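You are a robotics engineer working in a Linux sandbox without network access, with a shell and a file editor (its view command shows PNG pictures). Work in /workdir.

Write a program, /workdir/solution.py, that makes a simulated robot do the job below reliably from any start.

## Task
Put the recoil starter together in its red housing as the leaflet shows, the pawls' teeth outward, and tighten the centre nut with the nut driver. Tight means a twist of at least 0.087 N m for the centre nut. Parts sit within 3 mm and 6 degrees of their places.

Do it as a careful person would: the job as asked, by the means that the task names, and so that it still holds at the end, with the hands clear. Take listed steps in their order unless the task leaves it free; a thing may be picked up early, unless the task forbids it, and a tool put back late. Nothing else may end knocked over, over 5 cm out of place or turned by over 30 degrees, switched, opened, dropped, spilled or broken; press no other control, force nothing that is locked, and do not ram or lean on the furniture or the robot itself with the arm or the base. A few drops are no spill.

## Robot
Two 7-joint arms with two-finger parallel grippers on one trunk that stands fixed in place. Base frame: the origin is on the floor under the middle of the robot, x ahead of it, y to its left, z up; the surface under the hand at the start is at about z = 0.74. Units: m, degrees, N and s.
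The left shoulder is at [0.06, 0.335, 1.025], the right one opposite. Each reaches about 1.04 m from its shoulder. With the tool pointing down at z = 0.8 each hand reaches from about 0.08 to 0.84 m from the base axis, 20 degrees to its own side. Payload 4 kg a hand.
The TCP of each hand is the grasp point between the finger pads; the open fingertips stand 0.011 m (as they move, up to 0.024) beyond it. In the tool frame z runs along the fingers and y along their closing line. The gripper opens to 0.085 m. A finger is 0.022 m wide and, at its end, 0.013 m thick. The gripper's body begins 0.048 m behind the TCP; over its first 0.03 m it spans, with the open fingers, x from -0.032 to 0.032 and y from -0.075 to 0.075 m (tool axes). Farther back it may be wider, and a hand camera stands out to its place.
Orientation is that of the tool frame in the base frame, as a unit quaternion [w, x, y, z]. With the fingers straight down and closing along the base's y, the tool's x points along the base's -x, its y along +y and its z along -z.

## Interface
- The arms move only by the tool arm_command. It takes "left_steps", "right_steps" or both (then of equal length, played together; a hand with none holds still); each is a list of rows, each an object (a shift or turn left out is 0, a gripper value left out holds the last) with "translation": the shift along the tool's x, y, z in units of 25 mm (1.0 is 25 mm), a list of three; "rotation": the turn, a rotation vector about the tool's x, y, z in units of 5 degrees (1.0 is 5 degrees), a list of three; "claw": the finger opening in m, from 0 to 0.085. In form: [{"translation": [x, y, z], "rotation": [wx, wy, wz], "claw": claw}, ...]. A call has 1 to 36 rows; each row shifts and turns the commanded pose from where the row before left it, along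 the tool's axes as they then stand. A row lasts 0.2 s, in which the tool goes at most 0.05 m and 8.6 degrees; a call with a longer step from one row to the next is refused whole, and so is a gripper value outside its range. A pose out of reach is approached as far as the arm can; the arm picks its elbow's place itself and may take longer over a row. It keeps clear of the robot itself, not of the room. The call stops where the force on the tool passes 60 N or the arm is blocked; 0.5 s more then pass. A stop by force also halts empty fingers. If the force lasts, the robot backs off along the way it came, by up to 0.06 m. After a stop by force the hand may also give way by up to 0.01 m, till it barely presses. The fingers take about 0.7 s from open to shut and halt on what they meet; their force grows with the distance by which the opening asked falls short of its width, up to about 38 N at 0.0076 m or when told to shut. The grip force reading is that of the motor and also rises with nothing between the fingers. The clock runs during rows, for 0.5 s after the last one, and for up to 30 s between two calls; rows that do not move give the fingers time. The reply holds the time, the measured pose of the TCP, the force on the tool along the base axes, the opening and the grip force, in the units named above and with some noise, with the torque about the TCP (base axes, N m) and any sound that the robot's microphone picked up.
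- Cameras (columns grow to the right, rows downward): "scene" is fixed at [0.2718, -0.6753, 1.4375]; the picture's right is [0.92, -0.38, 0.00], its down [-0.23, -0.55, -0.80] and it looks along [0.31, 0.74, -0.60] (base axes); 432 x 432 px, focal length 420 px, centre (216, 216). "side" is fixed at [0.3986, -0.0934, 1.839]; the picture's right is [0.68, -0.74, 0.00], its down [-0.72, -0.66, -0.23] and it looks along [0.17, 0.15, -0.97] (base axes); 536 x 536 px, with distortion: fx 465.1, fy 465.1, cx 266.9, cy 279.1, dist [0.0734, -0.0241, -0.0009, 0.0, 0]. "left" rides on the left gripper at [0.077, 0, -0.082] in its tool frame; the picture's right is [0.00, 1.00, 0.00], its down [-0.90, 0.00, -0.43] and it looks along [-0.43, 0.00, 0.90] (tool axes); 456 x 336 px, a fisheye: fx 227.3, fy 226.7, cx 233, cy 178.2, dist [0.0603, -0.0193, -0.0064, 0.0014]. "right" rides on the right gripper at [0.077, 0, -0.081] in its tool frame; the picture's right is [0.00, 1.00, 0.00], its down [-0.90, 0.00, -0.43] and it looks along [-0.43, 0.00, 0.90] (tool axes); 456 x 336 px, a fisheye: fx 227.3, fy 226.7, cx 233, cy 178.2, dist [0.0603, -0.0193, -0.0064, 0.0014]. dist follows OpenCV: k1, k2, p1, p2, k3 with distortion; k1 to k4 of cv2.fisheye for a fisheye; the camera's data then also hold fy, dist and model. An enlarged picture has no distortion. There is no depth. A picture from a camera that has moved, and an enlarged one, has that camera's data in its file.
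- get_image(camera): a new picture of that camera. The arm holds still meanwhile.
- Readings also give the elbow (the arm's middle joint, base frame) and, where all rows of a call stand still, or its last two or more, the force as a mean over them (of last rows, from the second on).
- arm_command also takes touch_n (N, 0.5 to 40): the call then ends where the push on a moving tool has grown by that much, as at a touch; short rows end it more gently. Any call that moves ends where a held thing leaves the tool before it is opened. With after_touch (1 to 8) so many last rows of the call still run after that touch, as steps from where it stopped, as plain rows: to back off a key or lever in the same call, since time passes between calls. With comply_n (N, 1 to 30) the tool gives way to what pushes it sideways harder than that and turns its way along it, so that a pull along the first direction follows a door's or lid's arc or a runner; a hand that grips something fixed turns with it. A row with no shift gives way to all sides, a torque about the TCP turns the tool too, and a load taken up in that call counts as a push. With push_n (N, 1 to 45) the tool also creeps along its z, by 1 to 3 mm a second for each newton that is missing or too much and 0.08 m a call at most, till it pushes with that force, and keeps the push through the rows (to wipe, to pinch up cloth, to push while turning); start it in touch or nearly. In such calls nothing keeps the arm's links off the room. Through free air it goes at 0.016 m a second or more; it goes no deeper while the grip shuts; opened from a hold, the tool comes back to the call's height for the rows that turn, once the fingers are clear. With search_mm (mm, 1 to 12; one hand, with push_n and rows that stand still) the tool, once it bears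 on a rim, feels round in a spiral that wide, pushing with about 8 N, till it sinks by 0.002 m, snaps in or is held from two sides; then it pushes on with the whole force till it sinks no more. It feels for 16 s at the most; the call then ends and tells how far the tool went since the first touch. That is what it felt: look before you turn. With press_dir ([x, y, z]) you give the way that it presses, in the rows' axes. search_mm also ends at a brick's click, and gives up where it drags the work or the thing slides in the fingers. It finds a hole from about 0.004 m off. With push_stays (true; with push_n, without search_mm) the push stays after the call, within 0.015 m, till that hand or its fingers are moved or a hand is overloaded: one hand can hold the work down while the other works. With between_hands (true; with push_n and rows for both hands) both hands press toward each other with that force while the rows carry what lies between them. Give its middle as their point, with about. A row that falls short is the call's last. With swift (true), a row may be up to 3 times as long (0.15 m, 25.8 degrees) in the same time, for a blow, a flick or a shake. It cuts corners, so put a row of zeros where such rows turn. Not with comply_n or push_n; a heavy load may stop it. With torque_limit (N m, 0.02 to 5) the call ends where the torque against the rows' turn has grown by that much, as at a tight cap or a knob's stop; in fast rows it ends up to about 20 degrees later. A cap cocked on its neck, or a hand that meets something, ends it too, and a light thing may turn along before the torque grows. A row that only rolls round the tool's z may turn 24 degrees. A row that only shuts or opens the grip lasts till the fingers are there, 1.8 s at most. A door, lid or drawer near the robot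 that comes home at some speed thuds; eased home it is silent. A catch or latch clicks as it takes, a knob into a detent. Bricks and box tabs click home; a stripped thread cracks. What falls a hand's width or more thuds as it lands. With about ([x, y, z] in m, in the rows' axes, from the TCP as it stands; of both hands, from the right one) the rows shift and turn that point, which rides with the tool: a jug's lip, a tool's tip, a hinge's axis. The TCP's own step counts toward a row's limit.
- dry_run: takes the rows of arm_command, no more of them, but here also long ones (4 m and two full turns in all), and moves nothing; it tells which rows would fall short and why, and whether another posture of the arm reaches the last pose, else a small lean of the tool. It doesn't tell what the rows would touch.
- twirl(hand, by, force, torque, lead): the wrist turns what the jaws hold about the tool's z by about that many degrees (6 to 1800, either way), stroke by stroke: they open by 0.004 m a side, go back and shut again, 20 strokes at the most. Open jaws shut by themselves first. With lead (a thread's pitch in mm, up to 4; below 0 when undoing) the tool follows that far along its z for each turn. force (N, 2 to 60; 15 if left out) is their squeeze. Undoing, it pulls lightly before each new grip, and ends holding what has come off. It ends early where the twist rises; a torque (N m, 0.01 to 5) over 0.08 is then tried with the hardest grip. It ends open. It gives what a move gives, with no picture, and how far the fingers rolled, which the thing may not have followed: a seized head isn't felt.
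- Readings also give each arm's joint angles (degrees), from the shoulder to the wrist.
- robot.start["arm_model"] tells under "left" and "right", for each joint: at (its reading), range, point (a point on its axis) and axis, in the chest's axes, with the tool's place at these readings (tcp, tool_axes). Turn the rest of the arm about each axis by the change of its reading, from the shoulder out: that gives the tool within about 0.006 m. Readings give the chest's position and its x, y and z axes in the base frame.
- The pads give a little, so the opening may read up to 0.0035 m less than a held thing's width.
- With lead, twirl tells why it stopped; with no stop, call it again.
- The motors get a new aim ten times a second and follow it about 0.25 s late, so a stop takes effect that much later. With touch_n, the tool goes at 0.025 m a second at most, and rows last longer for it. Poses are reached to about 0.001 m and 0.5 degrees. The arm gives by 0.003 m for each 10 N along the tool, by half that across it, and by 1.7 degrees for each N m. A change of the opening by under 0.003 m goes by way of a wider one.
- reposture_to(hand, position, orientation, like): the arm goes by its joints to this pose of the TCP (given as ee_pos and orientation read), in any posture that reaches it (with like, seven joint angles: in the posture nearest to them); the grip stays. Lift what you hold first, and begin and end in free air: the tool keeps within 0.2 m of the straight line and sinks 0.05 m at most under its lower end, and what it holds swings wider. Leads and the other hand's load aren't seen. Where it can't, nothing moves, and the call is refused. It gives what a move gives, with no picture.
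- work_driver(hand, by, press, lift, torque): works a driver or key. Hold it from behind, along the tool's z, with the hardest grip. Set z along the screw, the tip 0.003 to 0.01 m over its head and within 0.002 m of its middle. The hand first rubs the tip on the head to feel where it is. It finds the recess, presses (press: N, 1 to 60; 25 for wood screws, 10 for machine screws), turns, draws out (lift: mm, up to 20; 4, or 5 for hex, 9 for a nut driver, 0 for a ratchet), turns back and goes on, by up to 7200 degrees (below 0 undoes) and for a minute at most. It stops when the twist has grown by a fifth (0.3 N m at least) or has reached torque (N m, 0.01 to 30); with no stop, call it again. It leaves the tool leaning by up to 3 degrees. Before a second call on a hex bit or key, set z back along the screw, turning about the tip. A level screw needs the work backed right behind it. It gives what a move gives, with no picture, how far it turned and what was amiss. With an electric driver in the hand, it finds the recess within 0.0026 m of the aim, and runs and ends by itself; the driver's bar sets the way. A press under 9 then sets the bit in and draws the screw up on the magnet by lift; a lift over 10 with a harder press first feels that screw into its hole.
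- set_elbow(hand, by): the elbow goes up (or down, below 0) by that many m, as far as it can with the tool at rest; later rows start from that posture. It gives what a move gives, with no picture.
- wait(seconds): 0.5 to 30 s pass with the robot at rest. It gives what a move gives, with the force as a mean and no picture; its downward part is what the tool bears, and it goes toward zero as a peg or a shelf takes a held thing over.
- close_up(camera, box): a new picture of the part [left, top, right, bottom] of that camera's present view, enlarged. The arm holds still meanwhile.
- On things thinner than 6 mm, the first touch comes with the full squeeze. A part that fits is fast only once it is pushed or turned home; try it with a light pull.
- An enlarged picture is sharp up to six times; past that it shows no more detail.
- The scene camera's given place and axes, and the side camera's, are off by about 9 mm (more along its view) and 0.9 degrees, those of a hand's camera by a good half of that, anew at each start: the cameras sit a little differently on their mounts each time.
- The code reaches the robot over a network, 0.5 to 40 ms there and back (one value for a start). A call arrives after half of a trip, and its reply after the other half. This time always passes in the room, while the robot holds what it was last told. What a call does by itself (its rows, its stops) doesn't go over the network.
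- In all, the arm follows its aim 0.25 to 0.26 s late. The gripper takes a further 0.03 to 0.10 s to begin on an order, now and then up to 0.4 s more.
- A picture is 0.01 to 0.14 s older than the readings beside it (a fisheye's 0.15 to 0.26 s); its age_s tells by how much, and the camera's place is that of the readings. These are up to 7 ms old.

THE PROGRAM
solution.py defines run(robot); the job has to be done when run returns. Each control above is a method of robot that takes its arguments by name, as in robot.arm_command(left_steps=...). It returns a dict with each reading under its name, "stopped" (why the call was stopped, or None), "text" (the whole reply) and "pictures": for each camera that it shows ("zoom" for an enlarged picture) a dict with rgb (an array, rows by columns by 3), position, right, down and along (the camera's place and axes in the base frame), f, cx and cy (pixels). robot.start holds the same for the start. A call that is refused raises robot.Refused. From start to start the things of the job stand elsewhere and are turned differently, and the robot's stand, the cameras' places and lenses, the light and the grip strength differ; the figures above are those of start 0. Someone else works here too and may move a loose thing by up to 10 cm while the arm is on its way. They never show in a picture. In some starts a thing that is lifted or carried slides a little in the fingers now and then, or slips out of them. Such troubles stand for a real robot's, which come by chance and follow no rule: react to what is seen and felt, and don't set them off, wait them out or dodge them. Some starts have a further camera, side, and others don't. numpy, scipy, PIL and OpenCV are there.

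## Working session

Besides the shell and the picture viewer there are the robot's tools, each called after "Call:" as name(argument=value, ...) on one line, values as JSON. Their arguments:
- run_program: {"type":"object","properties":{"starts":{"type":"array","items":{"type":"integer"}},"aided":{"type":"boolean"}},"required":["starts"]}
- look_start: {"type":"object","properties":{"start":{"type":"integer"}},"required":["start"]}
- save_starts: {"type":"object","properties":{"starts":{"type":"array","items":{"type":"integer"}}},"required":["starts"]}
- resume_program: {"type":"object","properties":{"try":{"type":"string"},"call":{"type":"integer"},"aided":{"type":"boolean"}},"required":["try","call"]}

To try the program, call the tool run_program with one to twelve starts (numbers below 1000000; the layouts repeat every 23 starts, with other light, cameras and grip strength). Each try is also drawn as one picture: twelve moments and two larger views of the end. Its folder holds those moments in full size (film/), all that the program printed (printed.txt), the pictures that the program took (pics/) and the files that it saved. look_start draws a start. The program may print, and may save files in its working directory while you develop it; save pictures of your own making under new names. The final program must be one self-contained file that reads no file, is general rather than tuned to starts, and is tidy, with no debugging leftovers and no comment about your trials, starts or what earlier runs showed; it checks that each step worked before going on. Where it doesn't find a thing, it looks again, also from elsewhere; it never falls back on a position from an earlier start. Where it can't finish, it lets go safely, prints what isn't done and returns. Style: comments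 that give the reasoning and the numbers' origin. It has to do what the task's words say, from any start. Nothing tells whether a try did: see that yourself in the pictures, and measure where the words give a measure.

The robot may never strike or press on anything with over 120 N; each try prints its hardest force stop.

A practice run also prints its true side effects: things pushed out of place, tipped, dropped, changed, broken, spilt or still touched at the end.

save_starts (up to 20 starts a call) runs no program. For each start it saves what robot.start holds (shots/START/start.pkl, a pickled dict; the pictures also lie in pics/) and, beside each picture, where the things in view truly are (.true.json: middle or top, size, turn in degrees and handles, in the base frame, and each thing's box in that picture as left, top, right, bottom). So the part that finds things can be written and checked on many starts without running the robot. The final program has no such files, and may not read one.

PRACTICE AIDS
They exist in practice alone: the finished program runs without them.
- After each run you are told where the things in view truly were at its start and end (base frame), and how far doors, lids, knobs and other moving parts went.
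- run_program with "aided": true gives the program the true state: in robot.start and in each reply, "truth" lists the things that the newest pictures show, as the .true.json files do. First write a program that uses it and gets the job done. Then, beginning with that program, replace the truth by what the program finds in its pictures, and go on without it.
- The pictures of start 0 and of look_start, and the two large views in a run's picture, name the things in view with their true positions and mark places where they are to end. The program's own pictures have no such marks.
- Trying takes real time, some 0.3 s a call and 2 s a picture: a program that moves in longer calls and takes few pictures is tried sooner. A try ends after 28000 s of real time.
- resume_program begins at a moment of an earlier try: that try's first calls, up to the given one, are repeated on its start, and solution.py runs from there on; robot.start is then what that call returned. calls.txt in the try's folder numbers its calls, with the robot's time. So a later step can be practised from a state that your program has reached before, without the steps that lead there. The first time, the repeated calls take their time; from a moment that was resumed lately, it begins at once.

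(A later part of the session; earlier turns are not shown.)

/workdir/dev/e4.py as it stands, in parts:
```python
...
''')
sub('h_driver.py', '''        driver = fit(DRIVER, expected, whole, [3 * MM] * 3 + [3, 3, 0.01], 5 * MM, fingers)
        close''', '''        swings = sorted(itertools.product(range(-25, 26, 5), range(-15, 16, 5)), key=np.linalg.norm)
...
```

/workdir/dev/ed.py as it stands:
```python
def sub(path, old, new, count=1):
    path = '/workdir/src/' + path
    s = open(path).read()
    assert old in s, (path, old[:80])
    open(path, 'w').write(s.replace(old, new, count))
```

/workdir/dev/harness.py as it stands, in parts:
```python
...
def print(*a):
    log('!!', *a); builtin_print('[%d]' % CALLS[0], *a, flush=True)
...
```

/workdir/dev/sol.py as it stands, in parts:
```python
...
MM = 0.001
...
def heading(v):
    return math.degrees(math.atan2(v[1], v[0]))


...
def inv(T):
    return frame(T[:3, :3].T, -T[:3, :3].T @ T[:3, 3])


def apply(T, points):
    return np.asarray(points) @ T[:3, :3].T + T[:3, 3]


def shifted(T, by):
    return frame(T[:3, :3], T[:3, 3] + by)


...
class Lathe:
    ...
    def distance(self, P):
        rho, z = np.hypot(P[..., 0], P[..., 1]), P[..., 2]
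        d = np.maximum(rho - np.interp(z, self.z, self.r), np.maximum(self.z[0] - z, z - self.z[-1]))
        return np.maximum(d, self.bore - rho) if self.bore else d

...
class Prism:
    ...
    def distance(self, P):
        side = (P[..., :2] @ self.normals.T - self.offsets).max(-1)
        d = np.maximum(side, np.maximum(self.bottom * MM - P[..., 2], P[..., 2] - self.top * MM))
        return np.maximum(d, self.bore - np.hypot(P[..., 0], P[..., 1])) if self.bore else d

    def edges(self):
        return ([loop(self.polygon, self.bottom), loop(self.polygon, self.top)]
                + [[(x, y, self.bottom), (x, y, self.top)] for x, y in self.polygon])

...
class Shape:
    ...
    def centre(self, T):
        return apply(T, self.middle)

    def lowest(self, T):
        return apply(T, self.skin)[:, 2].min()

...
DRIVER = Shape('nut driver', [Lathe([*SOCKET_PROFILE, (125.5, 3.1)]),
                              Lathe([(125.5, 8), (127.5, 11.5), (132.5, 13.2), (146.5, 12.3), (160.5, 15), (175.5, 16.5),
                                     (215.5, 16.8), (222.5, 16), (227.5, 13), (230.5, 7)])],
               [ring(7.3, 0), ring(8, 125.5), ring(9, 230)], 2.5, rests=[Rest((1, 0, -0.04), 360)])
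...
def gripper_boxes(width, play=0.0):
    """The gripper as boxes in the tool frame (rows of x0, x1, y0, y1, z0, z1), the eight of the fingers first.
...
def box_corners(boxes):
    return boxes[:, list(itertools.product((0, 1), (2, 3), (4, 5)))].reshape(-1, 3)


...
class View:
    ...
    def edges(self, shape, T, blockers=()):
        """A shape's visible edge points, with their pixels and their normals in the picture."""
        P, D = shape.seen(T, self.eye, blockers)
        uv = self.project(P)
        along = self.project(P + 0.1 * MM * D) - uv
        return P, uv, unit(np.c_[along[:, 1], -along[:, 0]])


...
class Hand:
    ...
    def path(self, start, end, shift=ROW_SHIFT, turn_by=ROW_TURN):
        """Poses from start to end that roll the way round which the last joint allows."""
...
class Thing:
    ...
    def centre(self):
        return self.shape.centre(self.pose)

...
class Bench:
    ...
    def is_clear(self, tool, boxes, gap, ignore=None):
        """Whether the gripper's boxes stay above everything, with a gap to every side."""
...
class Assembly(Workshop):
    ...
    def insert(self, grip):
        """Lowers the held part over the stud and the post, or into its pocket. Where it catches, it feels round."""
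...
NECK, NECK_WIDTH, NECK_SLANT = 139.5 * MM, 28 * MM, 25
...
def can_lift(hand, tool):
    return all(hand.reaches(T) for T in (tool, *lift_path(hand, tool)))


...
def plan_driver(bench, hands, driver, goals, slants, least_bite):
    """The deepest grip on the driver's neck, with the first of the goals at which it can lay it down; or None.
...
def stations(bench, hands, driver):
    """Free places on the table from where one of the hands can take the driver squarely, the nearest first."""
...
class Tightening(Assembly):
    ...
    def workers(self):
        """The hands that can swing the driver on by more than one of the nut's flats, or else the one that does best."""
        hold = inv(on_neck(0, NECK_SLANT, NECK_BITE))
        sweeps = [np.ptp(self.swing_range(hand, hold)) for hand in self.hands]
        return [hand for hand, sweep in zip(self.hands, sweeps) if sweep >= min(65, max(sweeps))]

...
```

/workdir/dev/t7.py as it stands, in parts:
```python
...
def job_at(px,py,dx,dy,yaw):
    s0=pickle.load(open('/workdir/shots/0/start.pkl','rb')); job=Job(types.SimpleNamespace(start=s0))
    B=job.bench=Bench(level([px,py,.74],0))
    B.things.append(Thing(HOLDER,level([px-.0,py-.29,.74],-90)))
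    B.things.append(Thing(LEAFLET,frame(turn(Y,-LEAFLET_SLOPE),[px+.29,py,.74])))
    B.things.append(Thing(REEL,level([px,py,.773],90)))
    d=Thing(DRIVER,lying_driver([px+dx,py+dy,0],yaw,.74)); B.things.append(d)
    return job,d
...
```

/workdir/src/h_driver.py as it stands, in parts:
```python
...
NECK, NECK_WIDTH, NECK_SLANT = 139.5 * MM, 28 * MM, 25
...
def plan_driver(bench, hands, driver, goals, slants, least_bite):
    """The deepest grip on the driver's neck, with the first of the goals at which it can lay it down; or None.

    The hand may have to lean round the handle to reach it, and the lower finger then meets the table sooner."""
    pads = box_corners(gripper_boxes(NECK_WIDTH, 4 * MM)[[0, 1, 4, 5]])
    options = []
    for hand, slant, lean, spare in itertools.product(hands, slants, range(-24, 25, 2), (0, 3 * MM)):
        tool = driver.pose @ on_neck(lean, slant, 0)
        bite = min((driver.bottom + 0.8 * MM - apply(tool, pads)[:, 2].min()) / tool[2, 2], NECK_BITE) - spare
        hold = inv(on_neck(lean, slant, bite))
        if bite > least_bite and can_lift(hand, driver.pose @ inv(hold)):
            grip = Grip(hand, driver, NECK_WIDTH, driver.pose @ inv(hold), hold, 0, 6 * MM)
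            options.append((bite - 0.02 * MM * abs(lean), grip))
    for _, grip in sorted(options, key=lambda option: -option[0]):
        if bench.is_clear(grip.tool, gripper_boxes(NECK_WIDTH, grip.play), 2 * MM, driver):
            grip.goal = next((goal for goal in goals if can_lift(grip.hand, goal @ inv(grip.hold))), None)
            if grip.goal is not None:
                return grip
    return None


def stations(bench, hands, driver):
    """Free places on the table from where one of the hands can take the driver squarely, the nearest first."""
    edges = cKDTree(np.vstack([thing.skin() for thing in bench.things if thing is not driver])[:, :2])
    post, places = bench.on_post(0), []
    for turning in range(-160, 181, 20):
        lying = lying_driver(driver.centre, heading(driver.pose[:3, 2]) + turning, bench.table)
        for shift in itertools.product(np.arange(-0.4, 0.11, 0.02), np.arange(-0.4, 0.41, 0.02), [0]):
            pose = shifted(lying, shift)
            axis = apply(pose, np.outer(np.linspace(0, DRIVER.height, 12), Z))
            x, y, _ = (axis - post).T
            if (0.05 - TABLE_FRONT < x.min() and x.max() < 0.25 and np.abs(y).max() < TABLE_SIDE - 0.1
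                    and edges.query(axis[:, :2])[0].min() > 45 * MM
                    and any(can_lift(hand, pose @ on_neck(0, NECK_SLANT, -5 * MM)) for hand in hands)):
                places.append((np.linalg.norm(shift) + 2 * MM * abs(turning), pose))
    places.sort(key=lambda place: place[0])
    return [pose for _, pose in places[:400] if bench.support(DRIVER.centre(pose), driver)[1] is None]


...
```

```bash
cd /workdir && ls runs | tail -20; cat dev/harness.py dev/r0.py; cut -c1-220 runs/054_start14/log.txt | head -90
```

```text
046_start5
047_start5
048_start1
048_start5
048_start6
049_start5
049_start6
050_start1
050_start11
050_start2
050_start9
051_start1
052_start0
052_start1
052_start24
053_start12
053_start13
053_start14
053_start15
054_start14
import pickle, os, glob, time, traceback
np.set_printoptions(suppress=True, linewidth=200, precision=2)
CALLS, JOB, LAST = [0], [], {}
LOGFILE = open('log.txt', 'w')
def fmt(x):
    if isinstance(x, np.ndarray) and x.shape == (3,) and np.abs(x).max() < 1.2 and x[2] > .7 and x[0] > .3: return np.round(x, 4).tolist()
    return round(float(x), 4) if isinstance(x, float) else x
def log(*a):
    builtin_print('[%d %.0f]' % (CALLS[0], JOB[0].link.readings['t'] if JOB else 0), *map(fmt, a), flush=True, file=LOGFILE)
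import builtins; builtin_print = builtins.print
def print(*a):
    log('!!', *a); builtin_print('[%d]' % CALLS[0], *a, flush=True)
_call = Link.call
def _counted(self, control, **k):
    CALLS[0] += 1
    r = _call(self, control, **k)
    if r.get('truth') is not None and r.get('pictures'): LAST['truth'] = r['truth']
    if r.get('stopped'): log('  stop', control, r['stopped'][:60] if 'as much as was asked' in r['stopped'] else r['stopped'])
    for key in r:
        if 'sound' in key or 'heard' in key: log('  SOUND', r[key])
    return r
Link.call = _counted
_init = Workshop.__init__
def _init2(self, robot):
    _init(self, robot); JOB.append(self)
Workshop.__init__ = _init2
SH = {v.name: v for v in list(globals().values()) if isinstance(v, Shape)}
TRUE = {HOLDER: 'holder', REEL: 'reel', PLATE: 'plate', CASSETTE: 'cassette', BLUE_WASHER: 'blue', STEEL_WASHER: 'steel', PAWL: 'pawl', SPRING: 'friction', NUT: 'centre nut', DRIVER: 'driver', LEAFLET: 'leaflet'}
def seen(job, shape):
    return [(t['centre'], t['yaw'], t.get('tilt')) for t in LAST.get('truth', []) if TRUE[shape] in t['name']]
def stock_report(job):
    return ''.join('\n      %s %s rest %d' % (t.shape.name, t.centre.round(3).tolist(), t.shape.rests.index(t.rest)) for t in job.bench.things)
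def checkpoint(job, left):
    st = dict(things=[(t.shape.name, t.pose, t.measured, t.seated) for t in job.bench.things], hands={h.side: (h.mount, h.camera_turn, h.aim, h.lens, h.shoulder) for h in job.hands}, first=job.hands[0].side, calls=CALLS[0], left=left)
    pickle.dump(st, open(f'state_{CALLS[0]}.pkl', 'wb')); log('CHECKPOINT', left, 'cpu', round(time.process_time()))
save = checkpoint
def restore(cls, robot, path, call=None):
    st = pickle.load(open(path, 'rb'))
    job = cls.__new__(cls); job.link = Link(robot); job.hands = []; job.wide_views, job.tiles = [], []
    for side in (st['first'], 'left' if st['first'] == 'right' else 'right'):
        h = Hand.__new__(Hand); h.astray = False; h.link, h.side, h.sign, h.grip = job.link, side, 1 if side == 'left' else -1, None
        h.mount, h.camera_turn, h.aim, h.lens, h.shoulder = st['hands'][side]; job.hands.append(h)
    job.bench = Bench(st['things'][0][1])
    for n, T, m, s in st['things'][1:]:
        t = Thing(SH[n], T); t.measured, t.seated = m, s; job.bench.things.append(t)
    CALLS[0] = call or st['calls']; JOB.append(job); job.left = st.get('left')
    if call:
        for h in job.hands: h.aim = h.pose
    return job
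def go_on(robot, path):
    job = restore(Job, robot, path)
    steps = list(job.steps())[-job.left:]
    while steps:
        job.persevere(steps.pop(0)[1]); checkpoint(job, len(steps))
    job.withdraw()
def tail(r):
    return {k: v for k, v in r.items() if not k.startswith(('left', 'right', 'chest')) and k not in ('t', 'text', 'truth', 'pictures') and v is not None}
def true(r, name):
    return [(t['centre'], t['yaw'], t.get('tilt'), t['foot_top_z']) for t in r.get('truth', []) if name in t['name']]
def truth_of(job, *names):
    r = job.link.robot.get_image(camera='scene'); CALLS[0] += 1
    return [(true(r, n)[0][1], true(r, n)[0][3][0]) if true(r, n) else None for n in names]
DUMP = []
def dump():
    for t in DUMP:
        for v in t[3]: v.fields = {}
    pickle.dump([(a, b, c, [v.__dict__ for v in d], [(f.boxes, p) for f, p in e if isinstance(f, Fingers)]) for a, b, c, d, e in DUMP], open('dump.pkl', 'wb'))
KEPT = []
def keep(*a):
    KEPT.append([[{k: x for k, x in v.__dict__.items() if k not in ('fields', 'tones')} for v in t] if isinstance(t, list) else t for t in a])
    pickle.dump(KEPT[-1], open(f'kept_{CALLS[0]}.pkl', 'wb')); return ''
def plain(v): return {k: x for k, x in v.__dict__.items() if k not in ('fields', 'tones')}
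_look = Hand.look
TRUTHS = {}
def _look2(self, *a):
    v = _look(self, *a); v.side, v.tool, v.opening = self.side, self.pose, self.opening
    for t in LAST.get('truth', []):
        if not any(flat_distance(t['centre'], u['centre']) < .01 for u in TRUTHS.setdefault(t['name'], [])): TRUTHS[t['name']].append(t)
    return v
Hand.look = _look2
def keep_survey(job):
    pickle.dump(dict(housing=job.bench.housing.pose, wide=[plain(v) for v in job.wide_views], tiles=[plain(v) for v in job.tiles],
                     truth=[t for ts in TRUTHS.values() for t in ts], things=[(t.shape.name, t.pose, t.measured, t.seated) for t in job.bench.things]), open(f'survey_{CALLS[0]}.pkl', 'wb')); TRUTHS.clear()
def keep_look(job, shape, views, guess, reach, lost):
    pickle.dump(dict(shape=shape.name, views=[plain(v) for v in views], guess=guess, reach=reach, lost=lost, truth=[t for t in LAST.get('truth', []) if TRUE[shape] in t['name']],
                     things=[(t.shape.name, t.pose, t.measured, t.seated) for t in job.bench.things]), open(f'look_{CALLS[0]}.pkl', 'wb')); return ''
def _force(self):
    readings = self.link.readings
    return np.array(readings.get(self.side + '_mean force', readings[self.side + '_contact_force']))
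Hand.force = property(_force)
class Cap(BaseException): pass
_call2 = Link.call
def _capped(self, control, **k):
    if CALLS[0] > CAP_CALLS[0] or time.process_time() > CAP_CALLS[1]:
        log('CAPPED'); raise Cap()
    return _call2(self, control, **k)
Link.call = _capped
CAP_CALLS = [800, 900]
_run0 = run
def run(robot):
    try: _run0(robot)
    except Cap: builtin_print('capped')
[21 48] CHECKPOINT 14 cpu 4
[52 72] confirm holder [3.19 1.47 2.25 1.42]
[57 103] inspect rope reel 0.74 [0.7496, 0.304, 0.755] 0 0 [([0.75, 0.304, 0.755], -102.0, 0)] 
[62 119] inspect guide plate 0.91 [0.8409, -0.3856, 0.7461] 0 0 [([0.841, -0.385, 0.746], -61.0, 0)] 
[67 130]   coils 0.9657
[67 130] inspect spring cassette 0.82 [0.6658, 0.1618, 0.7461] 0 0 [([0.666, 0.162, 0.746], -105.0, 0)] 
[67 130] confirm nut driver [1.32]
[72 150] inspect blue washer 0.91 [0.7147, -0.2957, 0.7663] 0 0 [([0.714, -0.295, 0.766], -94.0, 0)] 
[76 159] inspect steel washer 0.95 [0.7103, -0.3553, 0.7651] 0 0 [([0.71, -0.355, 0.765], -94.0, 0)] 
[80 191] inspect pawl 0.76 [0.5199, -0.3958, 0.7476] 0 0 [([0.519, -0.395, 0.747], 74.0, 0), ([0.599, -0.395, 0.763], 65.0, 0)] 
[84 226] inspect pawl 0.75 [0.599, -0.3951, 0.7636] 0 0 [([0.519, -0.395, 0.747], 74.0, 0), ([0.599, -0.395, 0.763], 65.0, 0)] 
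[88 242] inspect friction spring 0.83 [0.6597, -0.4434, 0.7621] 0 0 [([0.66, -0.443, 0.762], -67.0, 0)] 
[92 252]   leaning? 0.69 0.68 2 [0.514, -0.2961, 0.7433]
[92 252] inspect centre nut 0.69 [0.5142, -0.2962, 0.7425] 0 0 [([0.514, -0.296, 0.742], 42.0, 0)] 
[92 252] stock 
      housing [0.655, -0.05, 0.788] rest 0
      leaflet [1.061, -0.03, 0.831] rest 0
      holder [0.66, -0.352, 0.752] rest 0
      rope reel [0.75, 0.304, 0.755] rest 0
      guide plate [0.841, -0.386, 0.746] rest 0
      spring cassette [0.666, 0.162, 0.746] rest 0
      nut driver [0.819, -0.111, 0.754] rest 0
      blue washer [0.715, -0.296, 0.766] rest 0
      steel washer [0.71, -0.355, 0.765] rest 0
      pawl [0.52, -0.396, 0.748] rest 0
      pawl [0.599, -0.395, 0.764] rest 0
      friction spring [0.66, -0.443, 0.762] rest 0
      centre nut [0.514, -0.296, 0.742] rest 0
[92 252] CHECKPOINT 13 cpu 139
[95 262] hover spring cassette -0.0 [-0.01 -0.07 -0.  ]
[95 262] !! Trying again, as the spring cassette is no longer where it was.
[101 269]   coils -0.0001
[101 269] inspect spring cassette 0.03 [0.6793, 0.1595, 0.7461] 1 0 [([0.742, 0.147, 0.746], -105.0, 0)] 
[132 292] confirm holder [1.49 0.81 2.32 0.84]
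[137 327] inspect rope reel 0.73 [0.7496, 0.3056, 0.755] 0 0 [([0.75, 0.304, 0.755], -102.0, 0)] 
[142 344] inspect guide plate 0.89 [0.8407, -0.3856, 0.7461] 0 0 [([0.841, -0.385, 0.746], -61.0, 0)] 
[147 362]   coils 0.9642
[147 362] inspect spring cassette 0.82 [0.7413, 0.1468, 0.7461] 0 0 [([0.742, 0.147, 0.746], -105.0, 0)] 
[147 362] confirm nut driver [2.27]
[147 362] stock 
      housing [0.655, -0.05, 0.788] rest 0
      leaflet [1.061, -0.03, 0.831] rest 0
      holder [0.66, -0.352, 0.752] rest 0
      rope reel [0.75, 0.306, 0.755] rest 0
      guide plate [0.841, -0.386, 0.746] rest 0
      spring cassette [0.741, 0.147, 0.746] rest 0
      nut driver [0.821, -0.108, 0.754] rest 0
      blue washer [0.715, -0.296, 0.766] rest 0
      steel washer [0.71, -0.355, 0.765] rest 0
      pawl [0.52, -0.396, 0.748] rest 0
      pawl [0.599, -0.395, 0.764] rest 0
      friction spring [0.66, -0.443, 0.762] rest 0
      centre nut [0.514, -0.296, 0.742] rest 0
[147 362] !! Trying again, as the spring cassette was not where it was thought to be.
[151 399] hover spring cassette 0.92 [0.89 0.02 0.  ]
[155 403] grip spring cassette [ 0.2   0.22 -0.35] 0.2
[157 406] inhand spring cassette 0.85 [-0.22  0.03  1.26] [ 0.24  1.04 -0.14] [0.6543, -0.0499, 0.849] [([0.654, -0.05, 0.85], -73.0, 0)]
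[163 414] insert spring cassette [0. 0.] 14.1 14.0 [ 0.9 -0.2 -1. ] [-0.59 -0.23]
[170 428] seat spring cassette 0.84 [-0.38  0.67 -1.29] 3.3 0.5 [0.0, 0.0] [([0.655, -0.05, 0.762], -75.0, 0)]
[170 428] CHECKPOINT 12 cpu 279
[174 432] inspect blue washer 0.93 [0.7147, -0.2955, 0.7663] 0 0 [([0.714, -0.295, 0.766], -94.0, 0)] 
[176 435] hover blue washer 0.96 [-0.13 -0.13 -0.  ]
[180 439] grip blue washer [ 0.1  -0.59  0.23] 0.2
[182 442] inhand blue washer 0.81 [-0.46 -0.06 -0.63] [-0.1   0.67  0.01] [0.6552, -0.051, 0.8462] [([0.654, -0.051, 0.846], -73.0, 0)]
[188 450] insert blue washer [0. 0.] 1.4 1.4 [ 1.2  0.  -0.2] [-0.03  0.04]
[194 456] seat blue washer 0.9 [-0.18  0.31 -0.16] 2.6 -0.9 [0.2, 0.18] [([0.654, -0.05, 0.77], -73.0, 0)]
[194 456] CHECKPOINT 11 cpu 281
[197 464] hover rope reel 0.83 [ 0.32 -1.27 -0.01]
[201 470] grip rope reel [ 0.65 -0.39 -0.43] 0.5
[203 474] inhand rope reel 0.84 [-0.07  0.09  0.6 ] [-0.18  0.03 -0.24] [0.6547, -0.0497, 0.859] [([0.655, -0.049, 0.859], -88.0, 0)]
[209 482] insert rope reel [0. 0.] -0.1 0.0 [ 0.5  0.5 -1.4] [-0.35  0.48]
[216 496] seat rope reel 0.75 [-0.58 -0.07  0.41] 0.1 -0.0 [0.0, 0.0] [([0.655, -0.05, 0.788], -88.0, 0)]
[216 496] CHECKPOINT 10 cpu 281
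[220 500] inspect pawl 0.74 [0.5199, -0.3958, 0.7476] 0 0 [([0.519, -0.395, 0.747], 74.0, 0), ([0.599, -0.395, 0.763], 65.0, 0)] 
[222 506] hover pawl 0.89 [-0.9  -0.17 -0.  ]
[226 510] grip pawl [-0.04  0.32  0.14] 0.0
[228 515] inhand pawl 0.83 [0.02 0.01 2.31] [-0.05  0.34  1.26] [0.6526, -0.0185, 0.8159] [([0.653, -0.018, 0.816], 91.0, 1), ([0.599, -0.395, 0.763], 65.0, 0)]
[232 518] insert pawl [0. 0.] 0.5 0.0 [ 0.3 -1.2  2.6] [-0.05  0.61]
[238 526] seat pawl 0.7 [-0.12  0.42  0.36] 2.2 -0.2 [0.3, 0.3] [([0.653, -0.017, 0.805], 92.0, 0), ([0.599, -0.395, 0.763], 65.0, 0)]
[238 526] CHECKPOINT 9 cpu 284
[242 531] inspect pawl 0.73 [0.599, -0.3951, 0.7636] 0 0 [([0.653, -0.017, 0.805], 92.0, 0), ([0.599, -0.395, 0.763], 65.0, 0)] 
[244 536] hover pawl 0.88 [-0.84 -0.23  0.  ]
[249 542] grip pawl [-0.28  0.32  0.15] 0.4
[250 545]   stop arm_command stopped in row 13 (right hand): the held thing left the tool; the commanded pose is now the measured one
[250 545]   SOUND thud, thud, thud
[250 545] !! Trying again, as the right hand stopped in row 13 (right hand): the held thing left the tool; the commanded pose is now the measured one.
[256 555]   leaning? 0.37 0.32 17 [0.64, -0.2622, 0.7475]
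[256 555] inspect pawl 0.0 [0.6437, -0.2643, 0.7506] 0 10 [([0.653, -0.017, 0.805], 92.0, 0), ([0.229, -0.077, 0.007], 43.0, 180)] 
[287 584] confirm holder [2.44 0.82 1.51 0.81]
[287 584] confirm nut driver [1.33]
```

```bash
cd /workdir && for f in runs/*/log.txt; do if grep -q "left the tool" $f; then echo "== $f"; grep -n -B2 -A5 "stop .*left the tool" $f | cut -c1-230; fi; done | head -150
```

```text
== runs/038_start2/log.txt
31-[110 288] hover spring cassette 0.89 [0.03 0.22 0.  ]
32-[114 292] grip spring cassette [0.38 0.18 0.28] -1.6
33:[115 294]   stop arm_command stopped in row 7 (left hand): the held thing left the tool; the commanded pose is now the measured one
34-[115 294] !! Trying again, as the left hand stopped in row 7 (left hand): the held thing left the tool; the commanded pose is now the measured one.
35-[121 300] inspect spring cassette 0.08 [0.6833, 0.1536, 0.746] 0
36-[135 313] inspect spring cassette 0.91 [0.75, 0.238, 0.746] 0
37-[137 319] hover spring cassette 0.9 [ 0.09 -0.41 -0.  ]
38-[141 323] grip spring cassette [-0.17  0.23 -0.32] -2.1
39:[142 325]   stop arm_command stopped in row 7 (left hand): the held thing left the tool; the commanded pose is now the measured one
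40-[142 325] !! Trying again, as the left hand stopped in row 7 (left hand): the held thing left the tool; the commanded pose is now the measured one.
41-[148 331] inspect spring cassette -0.01 [0.6635, 0.1373, 0.7588] 0
42-[162 344] inspect spring cassette 0.9 [0.7481, 0.2436, 0.746] 0
43-[164 349] hover spring cassette 0.89 [-0.34 -0.19  0.  ]
44-[168 354] grip spring cassette [ 0.97  0.14 -0.42] -1.7
== runs/039_start7/log.txt
75-[266 520] hover guide plate 0.9 [-0.19  0.21  0.  ]
76-[270 525] grip guide plate [0.73 0.   0.43] -0.5
77:[271 527]   stop arm_command stopped in row 8 (right hand): the held thing left the tool; the commanded pose is now the measured one
78-[271 527] !! Trying again, as the right hand stopped in row 8 (right hand): the held thing left the tool; the commanded pose is now the measured one.
79-[277 533] inspect guide plate 0.09 [0.6541, -0.0512, 0.7455] 0
80-[291 546] inspect guide plate 0.95 [0.7124, -0.1797, 0.7455] 0
81-[293 550] hover guide plate 0.91 [-0.3   0.51  0.  ]
82-[297 554] grip guide plate [ 1.2  -0.15 -0.37] -0.9
== runs/041_start2/log.txt
30-[111 293] hover spring cassette 0.9 [0.35 0.37 0.  ]
31-[115 297] grip spring cassette [-0.04  0.12  0.04] -0.8
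32:[116 300]   stop arm_command stopped in row 14 (left hand): the held thing left the tool; the commanded pose is now the measured one
33-[116 300] !! Trying again, as the left hand stopped in row 14 (left hand): the held thing left the tool; the commanded pose is now the measured one.
34-[121 305] seat spring cassette 0.03 [ 0.23  0.35 -0.68] 2.0 0.3 [([0.603, 0.086, 0.777], 94.0, 33)]
35-[126 310] inspect spring cassette 0.0 [0.5552, 0.0512, 0.8417] 0
36-[142 333] inspect spring cassette 0.0 [0.6028, 0.087, 0.772] 0
37-[178 364] inspect spring cassette 0.0 [0.6043, 0.0859, 0.7702] 0
== runs/045_start5/log.txt
5-[63 103] FLAT push3 -0.26 0.34 [-1.1 -0.7  0.2] [-0.35 -0.75  3.19] 9.8 9.8 [([0.454, -0.065, 0.741], 0)]
6-[76 117]   stop arm_command stopped in row 6 (right hand): the force on the tool changed
7:[77 118]   stop arm_command stopped in row 4 (right hand): the held thing left the tool; the commanded pose is now the measured one
8-[79 119] FLAT push6 -0.26 2.54 [-0.4 -0.6  0.3] [-1.12 -1.54  7.26] 10.5 10.5 [([0.455, -0.065, 0.741], 0)]
9-[92 133]   stop arm_command stopped in row 6 (right hand): the force on the tool changed
10-[96 136] FLAT press -0.26 2.14 [-1.2  0.3  0.8] [-0.2  -0.84  6.37] 10.2 10.0 [([0.455, -0.065, 0.741], 0)]
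11-[109 150]   stop arm_command stopped in row 4 (right hand): the force on the tool changed
12:[110 152]   stop arm_command stopped in row 1 (right hand): the held thing left the tool; the commanded pose is now the measured one
13-[112 153] FLAT tilt -0.11 2.19 [0.1 0.3 1.1] [ 0.3  -0.35  2.71] 10.8 10.8 [([0.456, -0.058, 0.741], 0)]
14-[125 167]   stop arm_command stopped in row 5 (right hand): the force on the tool changed
15-[128 174] FLAT gentle -0.26 2.24 [-0.3 -0.4  0.6] [-0.17 -1.23  4.51] 18.1 18.1 [([0.456, -0.058, 0.741], 0)]
16-[141 187]   stop arm_command stopped in row 6 (right hand): the force on the tool changed
17-[144 194] FLAT touch -0.16 2.54 [1.  0.2 0.6] [ 0.1  -0.68  4.61] 10.0 10.0 [([0.456, -0.058, 0.741], 0)]
18-[157 207]   stop arm_command stopped in row 5 (right hand): the force on the tool changed
19:[158 209]   stop arm_command stopped in row 3 (right hand): the held thing left the tool; the commanded pose is now the measured one
20-[160 210] FLAT push3 -0.06 2.34 [0.3 0.1 0.7] [-0.81 -0.04  4.79] 10.2 10.2 [([0.456, -0.059, 0.741], 0)]
21-[173 223]   stop arm_command stopped in row 4 (right hand): the force on the tool changed
22-[176 226] FLAT push6 -0.26 2.64 [ 0.1 -0.1  0.8] [-0.38 -0.83  6.63] 9.4 9.4 [([0.456, -0.058, 0.741], 0)]
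23-[189 240]   stop arm_command stopped in row 4 (right hand): the force on the tool changed
24-[193 243] FLAT press -0.06 2.34 [-0.7  0.5 -0.1] [-0.21 -1.12  6.22] 10.5 10.2 [([0.456, -0.06, 0.741], 0)]
--
28-[225 275] FLAT gentle 0.04 2.04 [0.4 0.7 1.6] [ 0.18 -0.22  2.91] 17.8 17.8 [([0.457, -0.052, 0.741], 0)]
29-[238 288]   stop arm_command stopped in row 4 (right hand): the force on the tool changed
30:[240 291]   stop arm_command stopped in row 3 (right hand): the held thing left the tool; the commanded pose is now the measured one
== runs/046_start5/log.txt
10-[82 121]   stop arm_command stopped in row 2 (right hand): the force on the tool changed
11-[94 133]   stop arm_command stopped in row 6 (right hand): the force on the tool changed
12:[98 137]   stop arm_command stopped in row 4 (right hand): the held thing left the tool; the commanded pose is now the measured one
13-[98 137] the right hand stopped in row 4 (right hand): the held thing left the tool; the commanded pose is now the measured one
14-[99 137] FLAT 19.8 8 0 0.0 1.4 4.0 6.04 3.0 20.8 19.6 [([0.427, -0.051, 0.741], 0)]
15-[100 138]   stop arm_command stopped in row 1 (right hand): the force on the tool changed
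16-[112 150]   stop arm_command stopped in row 3 (right hand): the force on the tool changed
17:[116 155]   stop arm_command stopped in row 4 (right hand): the held thing left the tool; the commanded pose is now the measured one
18-[116 155] the right hand stopped in row 4 (right hand): the held thing left the tool; the commanded pose is now the measured one
19-[117 155] FLAT 20.6 16 0 0.0 1.1 10.04 11.31 3.9 20.9 19.6 [([0.428, -0.051, 0.741], 0)]
20-[130 168]   stop arm_command stopped in row 5 (right hand): the force on the tool changed
21-[135 173] FLAT 19 16 0 0.0 2.5 8.31 11.78 1.8 18.6 18.9 [([0.427, -0.051, 0.741], 0)]
22-[136 175]   stop arm_command stopped in row 2 (right hand): the force on the tool changed
23-[148 187]   stop arm_command stopped in row 6 (right hand): the force on the tool changed
24:[152 192]   stop arm_command stopped in row 4 (right hand): the held thing left the tool; the commanded pose is now the measured one
25-[152 192] the right hand stopped in row 4 (right hand): the held thing left the tool; the commanded pose is now the measured one
26-[153 192] FLAT 10.4 16 0 -0.1 2.5 10.24 13.93 3.0 10.6 10.0 [([0.427, -0.049, 0.741], 0)]
27-[166 206]   stop arm_command stopped in row 6 (right hand): the force on the tool changed
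28-[167 207] short t: 206.7
29-left_ee_pos: [0.4222, 0.4999, 1.0491]
== runs/047_start5/log.txt
4-[54 105]   stop arm_command stopped in row 2 (right hand): the force on the tool changed
5-[66 120]   stop arm_command stopped in row 6 (right hand): the force on the tool changed
6:[70 124]   stop arm_command stopped in row 3 (right hand): the held thing left the tool; the commanded pose is now the measured one
7-[70 124] the right hand stopped in row 3 (right hand): the held thing left the tool; the commanded pose is now the measured one
8-[71 124] FLAT 19 4 45 -0.3 0.2 2.84 3.51 7.0 21.6 19.1 [([0.43, -0.051, 0.741], 0)]
9-[84 140]   stop arm_command stopped in row 5 (right hand): the force on the tool changed
10-[89 149] FLAT 10.4 4 45 0.0 2.1 2.37 6.65 0.0 10.1 10.1 [([0.435, -0.049, 0.741], 0)]
11-[90 150]   stop arm_command stopped in row 2 (right hand): the force on the tool changed
12-[102 165]   stop arm_command stopped in row 5 (right hand): the force on the tool changed
13:[104 167]   stop arm_command stopped in row 4 (right hand): the held thing left the tool; the commanded pose is now the measured one
14-[104 167] the right hand stopped in row 4 (right hand): the held thing left the tool; the commanded pose is now the measured one
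15-[105 167] FLAT 20.6 0 30 0.0 1.7 0.3 2.55 3.0 19.5 20.4 [([0.435, -0.047, 0.741], 0)]
16-[118 183]   stop arm_command stopped in row 5 (right hand): the force on the tool changed
17-[123 188] FLAT 19 4 55 0.1 0.2 2.97 2.97 6.6 21.1 21.1 [([0.435, -0.047, 0.761], 0)]
18-[136 204]   stop arm_command stopped in row 4 (right hand): the force on the tool changed
== runs/048_start1/log.txt
53-[147 621] hover spring cassette 0.89 [0.31 0.22 0.  ]
54-[151 625] grip spring cassette [0.3996, -0.7111, 0.9625] -1.1
55:[152 628]   stop arm_command stopped in row 9 (left hand): the held thing left the tool; the commanded pose is now the measured one
56-[152 628]   SOUND thud
57-[152 628] !! Trying again, as the left hand stopped in row 9 (left hand): the held thing left the tool; the commanded pose is now the measured one.
58-[158 634]   leaning? 0.16 0.2 53 [0.6139, 0.1881, 0.7707]
59-[158 634]   coils -0.0109
60-[158 634] inspect spring cassette 0.0 [0.6264, 0.1859, 0.7465] 1 2 [([0.731, 0.308, 0.746], 101.0, 0)] 
--
135-[381 1040] hover steel washer 0.88 [ 0.35 -0.1  -0.  ]
136-[385 1044] grip steel washer [ 0.36 -0.43  2.41] -0.4
137:[386 1045]   stop arm_command stopped in row 3 (right hand): the held thing left the tool; the commanded pose is now the measured one
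138-[386 1045] !! Trying again, as the right hand stopped in row 3 (right hand): the held thing left the tool; the commanded pose is now the measured one.
139-[392 1052] inspect steel washer 0.15 [0.5578, -0.1424, 0.7647] 0 0 [([0.556, -0.184, 0.757], 102.0, 180)] 
140-[423 1073] confirm holder [2.98 1.62 2.66 1.54]
141-[423 1073] confirm nut driver [2.16]
142-[428 1111] inspect steel washer 0.91 [0.5562, -0.1841, 0.7567] 0 0 [([0.556, -0.184, 0.757], 102.0, 180)] 
== runs/050_start11/log.txt
41-[135 331] hover rope reel 0.81 [ 0.8  -0.02 -0.01]
42-[139 336] grip rope reel [ 0.3   0.83 -0.01] 0.4
43:[140 338]   stop arm_command stopped in row 9 (left hand): the held thing left the tool; the commanded pose is now the measured one
44-[140 338] !! Trying again, as the left hand stopped in row 9 (left hand): the held thing left the tool; the commanded pose is now the measured one.
45-[146 346] inspect rope reel 0.0 [0.6136, 0.3032, 0.7552] 0 0 [([0.661, 0.444, 0.755], 112.0, 0)] 
46-[177 375] confirm holder [3.91 1.87 3.3  1.79]
47-[182 412] inspect rope reel 0.85 [0.6611, 0.4442, 0.7552] 0 0 [([0.661, 0.444, 0.755], 112.0, 0)] 
48-[182 412] confirm nut driver [1.96]
--
107-[328 663] hover friction spring 0.8 [-0.13  0.29  0.  ]
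108-[332 667] grip friction spring [-0.06  0.26  0.45] 0.5
109:[333 671]   stop arm_command stopped in row 16 (right hand): the held thing left the tool; the commanded pose is now the measured one
110-[333 671]   SOUND thud
111-[333 671] !! Trying again, as the right hand stopped in row 16 (right hand): the held thing left the tool; the commanded pose is now the measured one.
112-[338 677] seat friction spring 0.39 [ 2.33  1.21 -1.58] 6.6 -0.7 [0.24, 0.28] [([0.582, -0.003, 0.758], 48.0, 0)]
113-[343 682]   leaning? 0.38 0.45 12 [0.5569, 0.1004, 0.807]
114-[343 682] inspect friction spring 0.0 [0.5583, 0.1013, 0.8062] 0 2 [([0.582, -0.003, 0.758], 48.0, 0)] 
== runs/052_start0/log.txt
91-[266 523] hover rope reel 0.83 [ 0.3  0.  -0. ]
92-[270 528] grip rope reel [-0.41 -0.77  0.46] 0.4
93:[271 531]   stop arm_command stopped in row 12 (left hand): the held thing left the tool; the commanded pose is now the measured one
94-[271 531] !! Trying again, as the left hand stopped in row 12 (left hand): the held thing left the tool; the commanded pose is now the measured one.
95-[276 538] seat rope reel 0.08 [-0.74  0.38 -1.46] 0.7 -0.6 [0.0, 0.0] [([0.548, 0.218, 0.762], 116.0, 6)]
96-[281 543]   leaning? 0.14 0.2 18 [0.5541, 0.052, 0.8271]
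97-[281 543] inspect rope reel 0.0 [0.5609, 0.047, 0.8004] 0 3 [([0.548, 0.218, 0.762], 116.0, 6)] 
98-[312 594] confirm holder [2.9  1.05 2.08 0.66]
== runs/053_start14/log.txt
35-[116 290] hover blue washer 0.95 [ 0.16 -0.54  0.  ]
36-[121 295] grip blue washer [ 0.28  0.26 -0.08] 0.4
37:[122 297]   stop arm_command stopped in row 7 (right hand): the held thing left the tool; the commanded pose is now the measured one
38-[122 297] !! Trying again, as the right hand stopped in row 7 (right hand): the held thing left the tool; the commanded pose is now the measured one.
39-[128 304] inspect blue washer 0.0 [0.6924, -0.204, 0.7428] 0 0 [] 
40-[159 324] confirm holder [2.17 1.96 2.72 1.37]
41-[164 363] inspect guide plate 0.94 [0.8411, -0.3855, 0.7464] 0 0 [] 
42-[164 363] confirm nut driver [2.18]
--
```

```bash
cd /workdir && ls runs/054_start14 | head -30; ls runs/054_start14/film; sed -n 244,253p runs/054_start14/calls.txt | cut -c1-300
```

```text
calls.txt
film
film.png
log.txt
look_101.pkl
look_137.pkl
look_142.pkl
look_147.pkl
look_174.pkl
look_220.pkl
look_242.pkl
look_256.pkl
look_292.pkl
look_296.pkl
look_300.pkl
look_304.pkl
look_308.pkl
look_312.pkl
look_316.pkl
look_320.pkl
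look_324.pkl
look_328.pkl
look_332.pkl
look_336.pkl
look_340.pkl
look_344.pkl
look_380.pkl
look_384.pkl
look_388.pkl
look_392.pkl
00_0s.png
01_31s.png
02_62s.png
03_113s.png
04_189s.png
05_273s.png
06_357s.png
07_461s.png
08_575s.png
09_722s.png
10_976s.png
11_1194s.png
244 536.3 s close_up
245 537.3 s arm_command
246 538.9 s arm_command
247 539.8 s arm_command
248 540.5 s arm_command
249 541.6 s arm_command
250 544.7 s arm_command
251 545.4 s arm_command
252 546.9 s arm_command
253 552.6 s arm_command
```

```bash
cd /workdir && cat dev/t7.py dev/t2.py dev/ed.py build.py; cat final.py
```

```text
from t2 import *
import time, glob, types
import sol
def job_at(px,py,dx,dy,yaw):
    s0=pickle.load(open('/workdir/shots/0/start.pkl','rb')); job=Job(types.SimpleNamespace(start=s0))
    B=job.bench=Bench(level([px,py,.74],0))
    B.things.append(Thing(HOLDER,level([px-.0,py-.29,.74],-90)))
    B.things.append(Thing(LEAFLET,frame(turn(Y,-LEAFLET_SLOPE),[px+.29,py,.74])))
    B.things.append(Thing(REEL,level([px,py,.773],90)))
    d=Thing(DRIVER,lying_driver([px+dx,py+dy,0],yaw,.74)); B.things.append(d)
    return job,d
for px,py in [(.555,.05),(.605,-.05),(.605,-.1),(.655,.15),(.655,.05),(.655,0),(.655,-.05),(.655,-.1),(.705,.15),(.705,-.1)]:
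  for dx,dy,yaw in [(.15,.04,85),(.2,-.07,98)]:
    job,d=job_at(px,py,dx,dy,yaw); B=job.bench; t0=time.time()
    W=job.workers(); hold=inv(on_neck(0,25,NECK_BITE)); sw={h.side[0]:round(np.ptp(job.swing_range(h,hold))) for h in job.hands}
    sp=stations(B,W,d); home=d.pose; out=''
    g=plan_driver(B,W,d,[home,*sp],[25],5*MM)
    def desc(g): return f'{g.hand.side} bite {24-apply(g.hold,NECK*Z)[2]*1e3:.1f} lean {heading(g.hold[2]):.0f} slant {math.degrees(math.asin(-g.hold[2,2])):.0f}'
    if g is None:
        c=plan_driver(B,job.hands,d,sp,range(-35,36,10),2*MM)
        if c is None: out='NO CARRY'
        else:
            out=f'carry {desc(c)} by {(DRIVER.centre(c.goal)-d.centre)[:2].round(2)} turn {wrap(heading(c.goal[:3,2])-yaw):.0f};'
            d.pose=c.goal; g=plan_driver(B,W,d,[home,*stations(B,W,d)],[25],5*MM)
            b=plan_driver(B,job.hands,d,[home],range(-35,36,10),2*MM); out+=' back '+(desc(b) if b else 'NONE')
    print((px,py),(dx,dy),sw,len(sp),out,'work',desc(g) if g else None,'%.0fs'%(time.time()-t0),flush=True)
from ov import *
import types
def mkjob(start, state):
    s0=pickle.load(open(f'/workdir/shots/{start}/start.pkl','rb')); st=load_state(state)
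    job=Job(types.SimpleNamespace(start=s0)); SH={v.name:v for v in globals().values() if isinstance(v,Shape)}
    job.bench=Bench(st['things'][0][1])
    for n,T,m,s in st['things'][1:]:
        t=Thing(SH[n],T); t.measured,t.seated=m,s; job.bench.things.append(t)
    return job
if __name__=='__main__':
    job=mkjob(2,'/workdir/runs/038_start2/state_94.pkl')
    job.bench.things=[t for t in job.bench.things if not(t.shape is PAWL and t.centre[1]>0)]
    c=[t for t in job.bench.things if t.shape is CASSETTE][0]
    g=plan_fitting(job.bench,job.hands,c,job.seats(CASSETTE,16))
    print(g.hand.side, angle(g.tool[:3,2],-Z), CASSETTE.centre(g.hold)*1e3, tip_length(.058), g.drop, g.hand.roll(g.tool))
def sub(path, old, new, count=1):
    path = '/workdir/src/' + path
    s = open(path).read()
    assert old in s, (path, old[:80])
    open(path, 'w').write(s.replace(old, new, count))
import glob, sys
extra = sys.argv[1:]
src = ''.join(open(f).read() for f in sorted(glob.glob('/workdir/src/*.py')))
open('/workdir/dev/sol.py', 'w').write(src.rstrip() + '\n')
open('/workdir/solution.py', 'w').write(src.rstrip() + '\n' + ''.join('\n\n' + open(f).read() for f in extra))
"""Builds the final solution.py from src/: strips the development-only statements."""
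import ast, glob, builtins, sys
src = ''.join(open(f).read() for f in sorted(glob.glob('/workdir/src/*.py'))).rstrip() + '\n'
drop = set()
for node in ast.walk(ast.parse(src)):
    text = ast.get_source_segment(src, node) if isinstance(node, (ast.Expr, ast.Assign)) else ''
    if text.startswith(('log(', 'keep_survey(', 'checkpoint(', 'trace.append(', 'trace = ', 'thing.merit = ')):
        drop |= set(range(node.lineno, node.end_lineno + 1))
out = ''.join(l for i, l in enumerate(src.splitlines(True), 1) if i not in drop)
tree = ast.parse(out)
# names that are used but never bound, and bound but never used
bound, used, attrs = set(dir(builtins)), set(), set()
for n in ast.walk(tree):
    if isinstance(n, ast.Name): (used if isinstance(n.ctx, ast.Load) else bound).add(n.id)
    elif isinstance(n, (ast.FunctionDef, ast.ClassDef)): bound.add(n.name)
    elif isinstance(n, ast.arg): bound.add(n.arg)
    elif isinstance(n, ast.alias): bound.add((n.asname or n.name).split('.')[0])
    elif isinstance(n, ast.ExceptHandler) and n.name: bound.add(n.name)
    elif isinstance(n, ast.Attribute) and isinstance(n.ctx, ast.Load): attrs.add(n.attr)
print('unbound:', used - bound)
print('unused:', bound - set(dir(builtins)) - used - attrs - {'run', '_', '__init__'})
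print('attributes set only:', {n.attr for n in ast.walk(tree) if isinstance(n, ast.Attribute) and isinstance(n.ctx, ast.Store)} - attrs)
for f in ast.walk(tree):
    if isinstance(f, ast.FunctionDef):
        names = [n for n in ast.walk(f) if isinstance(n, ast.Name)]
        idle = ({n.id for n in names if isinstance(n.ctx, ast.Store)} | {a.arg for a in f.args.args}) - {n.id for n in names if isinstance(n.ctx, ast.Load)} - {'_', 'self'}
        if idle: print('idle in', f.name, idle)
print('long lines:', [i for i, l in enumerate(out.splitlines(), 1) if len(l) > 125], 'lines', out.count('\n'))
open(sys.argv[1] if sys.argv[1:] else '/workdir/solution.py', 'w').write(out)
```

```bash
cd /workdir && cp -r src src_bak_7 && python3 build.py dev/harness.py dev/r0.py && cd dev && cat > t9.py <<'EOF'
from t2 import *
import time, glob, types
exec(open('t7.py').read().split('for px,py')[0])
job,d=job_at(.655,-.05,.2,-.07,98); B=job.bench
W=job.workers(); sp=stations(B,W,d); home=d.pose
c=plan_driver(B,job.hands,d,sp,range(-35,36,10),2*MM)
print(c.hand.side, c.hold.round(3), can_lift(c.hand, home@inv(c.hold)), can_lift(c.hand, c.goal@inv(c.hold)))
d.pose=c.goal
print(B.is_clear(c.goal@inv(c.hold), gripper_boxes(NECK_WIDTH, 6*MM), 2*MM, d))
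print(DRIVER.centre(c.goal), heading(c.goal[:3,2]))
T=c.goal@inv(c.hold)
corn=apply(T,box_corners(gripper_boxes(NECK_WIDTH,6*MM))); print(corn[:,2].min())
for th in B.things:
    if th is not d: print(th.shape.name, th.distance(corn).min())
EOF
python3 t9.py
```

```text
right [[-0.08  0.03 -1.    0.14]
 [ 0.34  0.94  0.   -0.  ]
 [ 0.94 -0.34 -0.09  0.03]
 [ 0.    0.    0.    1.  ]] True True
False
[0.74 0.12 0.75] 177.999999999724
0.7401165062897743
housing 0.005897497627870771
holder 0.24230323582822103
leaflet 0.17570242328841262
rope reel 0.018097497627870787
```

```bash
cd /workdir && python3 - <<'EOF'
import sys; sys.path.insert(0,'dev')
from ed import sub
sub('h_driver.py', """    for _, grip in sorted(options, key=lambda option: -option[0]):
        if bench.is_clear(grip.tool, gripper_boxes(NECK_WIDTH, grip.play), 2 * MM, driver):
            grip.goal = next((goal for goal in goals if can_lift(grip.hand, goal @ inv(grip.hold))), None)
            if grip.goal is not None:
                return grip
    return None
""", """
    def has_room(grip, pose, gap):
        tool = pose @ inv(grip.hold)
        return can_lift(grip.hand, tool) and bench.is_clear(shifted(tool, Z * max(0.0, driver.bottom - DRIVER.lowest(pose))),
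                                                            gripper_boxes(NECK_WIDTH, grip.play), gap, driver)

    for _, grip in sorted(options, key=lambda option: -option[0]):
        if has_room(grip, driver.pose, 2 * MM):
            grip.goal = next((goal for goal in goals if has_room(grip, goal, 2 * MM)), None)
            if grip.goal is not None:
                return grip
    return None
""")
EOF
grep -n "def plan_driver" -A32 src/h_driver.py | tail -22
```

```text
41-            grip = Grip(hand, driver, NECK_WIDTH, driver.pose @ inv(hold), hold, 0, 6 * MM)
42-            options.append((bite - 0.02 * MM * abs(lean), grip))
43-
44-    def has_room(grip, pose, gap):
45-        tool = pose @ inv(grip.hold)
46-        return can_lift(grip.hand, tool) and bench.is_clear(shifted(tool, Z * max(0.0, driver.bottom - DRIVER.lowest(pose))),
47-                                                            gripper_boxes(NECK_WIDTH, grip.play), gap, driver)
48-
49-    for _, grip in sorted(options, key=lambda option: -option[0]):
50-        if has_room(grip, driver.pose, 2 * MM):
51-            grip.goal = next((goal for goal in goals if has_room(grip, goal, 2 * MM)), None)
52-            if grip.goal is not None:
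53-                return grip
54-    return None
55-
56-
57-def stations(bench, hands, driver):
58-    """Free places on the table from where one of the hands can take the driver squarely, the nearest first."""
59-    edges = cKDTree(np.vstack([thing.skin() for thing in bench.things if thing is not driver])[:, :2])
60-    post, places = bench.on_post(0), []
61-    for turning in range(-160, 181, 20):
62-        lying = lying_driver(driver.centre, heading(driver.pose[:3, 2]) + turning, bench.table)
```

```bash
cd /workdir && python3 - <<'EOF'
import sys; sys.path.insert(0,'dev')
from ed import sub
sub('h_driver.py', """    def has_room(grip, pose, gap):
        tool = pose @ inv(grip.hold)
        return can_lift(grip.hand, tool) and bench.is_clear(shifted(tool, Z * max(0.0, driver.bottom - DRIVER.lowest(pose))),
                                                            gripper_boxes(NECK_WIDTH, grip.play), gap, driver)

    for _, grip in sorted(options, key=lambda option: -option[0]):
        if has_room(grip, driver.pose, 2 * MM):
            grip.goal = next((goal for goal in goals if has_room(grip, goal, 2 * MM)), None)
            if grip.goal is not None:
                return grip
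    return None
""", """    def has_room(grip, pose):
        tool = pose @ inv(grip.hold)
        return can_lift(grip.hand, tool) and bench.is_clear(tool, gripper_boxes(NECK_WIDTH, grip.play), 2 * MM, driver)

    for _, grip in sorted(options, key=lambda option: -option[0]):
        if has_room(grip, driver.pose):     # at the goal, a touch of the table only ends the move
            grip.goal = next((goal for goal in goals if has_room(grip, shifted(goal, 3 * MM * Z))), None)
            if grip.goal is not None:
                return grip
    return None
""")
sub('h_driver.py', """                    and edges.query(axis[:, :2])[0].min() > 45 * MM
""", """                    and edges.query(axis[:, :2])[0].min() > 45 * MM and edges.query(apply(pose, NECK * Z)[:2])[0] > 75 * MM
""")
EOF
python3 build.py dev/harness.py dev/r0.py && cd dev && python3 t7.py
```

```text
(0.555, 0.05) (0.15, 0.04) {'r': 76, 'l': 76} 400  work left bite 11.2 lean 0 slant 25 3s
(0.555, 0.05) (0.2, -0.07) {'r': 76, 'l': 76} 400  work left bite 11.2 lean 0 slant 25 3s
(0.605, -0.05) (0.15, 0.04) {'r': 76, 'l': 72} 400  work left bite 10.3 lean -2 slant 25 3s
(0.605, -0.05) (0.2, -0.07) {'r': 76, 'l': 72} 400 carry right bite 9.1 lean -10 slant -5 by [-0.02 -0.22] turn -0; back right bite 9.1 lean -10 slant -5 work right bite 11.2 lean 0 slant 25 3s
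(0.605, -0.1) (0.15, 0.04) {'r': 76, 'l': 66} 400  work left bite 8.4 lean -6 slant 25 2s
(0.605, -0.1) (0.2, -0.07) {'r': 76, 'l': 66} 400 carry right bite 10.7 lean -8 slant 5 by [-0.02 -0.16] turn -0; back right bite 9.9 lean -8 slant -5 work right bite 11.2 lean 0 slant 25 3s
(0.655, 0.15) (0.15, 0.04) {'r': 52, 'l': 76} 400  work left bite 7.5 lean -8 slant 25 2s
(0.655, 0.15) (0.2, -0.07) {'r': 52, 'l': 76} 400  work left bite 5.7 lean -12 slant 25 1s
(0.655, 0.05) (0.15, 0.04) {'r': 64, 'l': 72} 400  work left bite 7.5 lean -8 slant 25 2s
(0.655, 0.05) (0.2, -0.07) {'r': 64, 'l': 72} 400 carry left bite 4.0 lean -16 slant 25 by [-0.02  0.2 ] turn 20; back left bite 4.0 lean -16 slant 25 work left bite 11.2 lean 0 slant 25 3s
(0.655, 0) (0.15, 0.04) {'r': 68, 'l': 68} 400  work left bite 6.6 lean -10 slant 25 2s
(0.655, 0) (0.2, -0.07) {'r': 68, 'l': 68} 400 carry right bite 4.1 lean -22 slant -5 by [-0.26  0.36] turn -0; back right bite 4.1 lean -22 slant -5 work left bite 11.2 lean 0 slant 25 3s
(0.655, -0.05) (0.15, 0.04) {'r': 72, 'l': 64} 119 carry left bite 7.4 lean -16 slant 5 by [-0.1   0.16] turn 80; back left bite 7.4 lean -16 slant 5 work right bite 11.2 lean 0 slant 25 4s
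(0.655, -0.05) (0.2, -0.07) {'r': 72, 'l': 64} 112 carry right bite 5.8 lean -20 slant 5 by [-0.14  0.26] turn 80; back right bite 5.8 lean -20 slant 5 work right bite 11.2 lean 0 slant 25 4s
(0.655, -0.1) (0.15, 0.04) {'r': 76, 'l': 58} 215 carry right bite 7.4 lean -14 slant -5 by [-0.12  0.16] turn 80; back right bite 7.4 lean -14 slant -5 work right bite 11.2 lean 0 slant 25 3s
(0.655, -0.1) (0.2, -0.07) {'r': 76, 'l': 58} 176 carry right bite 6.6 lean -18 slant 5 by [-0.12  0.26] turn 60; back right bite 6.6 lean -18 slant 5 work right bite 11.2 lean 0 slant 25 3s
(0.705, 0.15) (0.15, 0.04) {'r': 46, 'l': 70} 400 carry left bite 7.4 lean -16 slant 5 by [0.   0.14] turn 40; back left bite 7.4 lean -16 slant 5 work left bite 11.2 lean 0 slant 25 4s
(0.705, 0.15) (0.2, -0.07) {'r': 46, 'l': 70} 400 NO CARRY work None 1s
(0.705, -0.1) (0.15, 0.04) {'r': 68, 'l': 52} 102 NO CARRY work None 1s
(0.705, -0.1) (0.2, -0.07) {'r': 68, 'l': 52} 97 NO CARRY work None 1s
```

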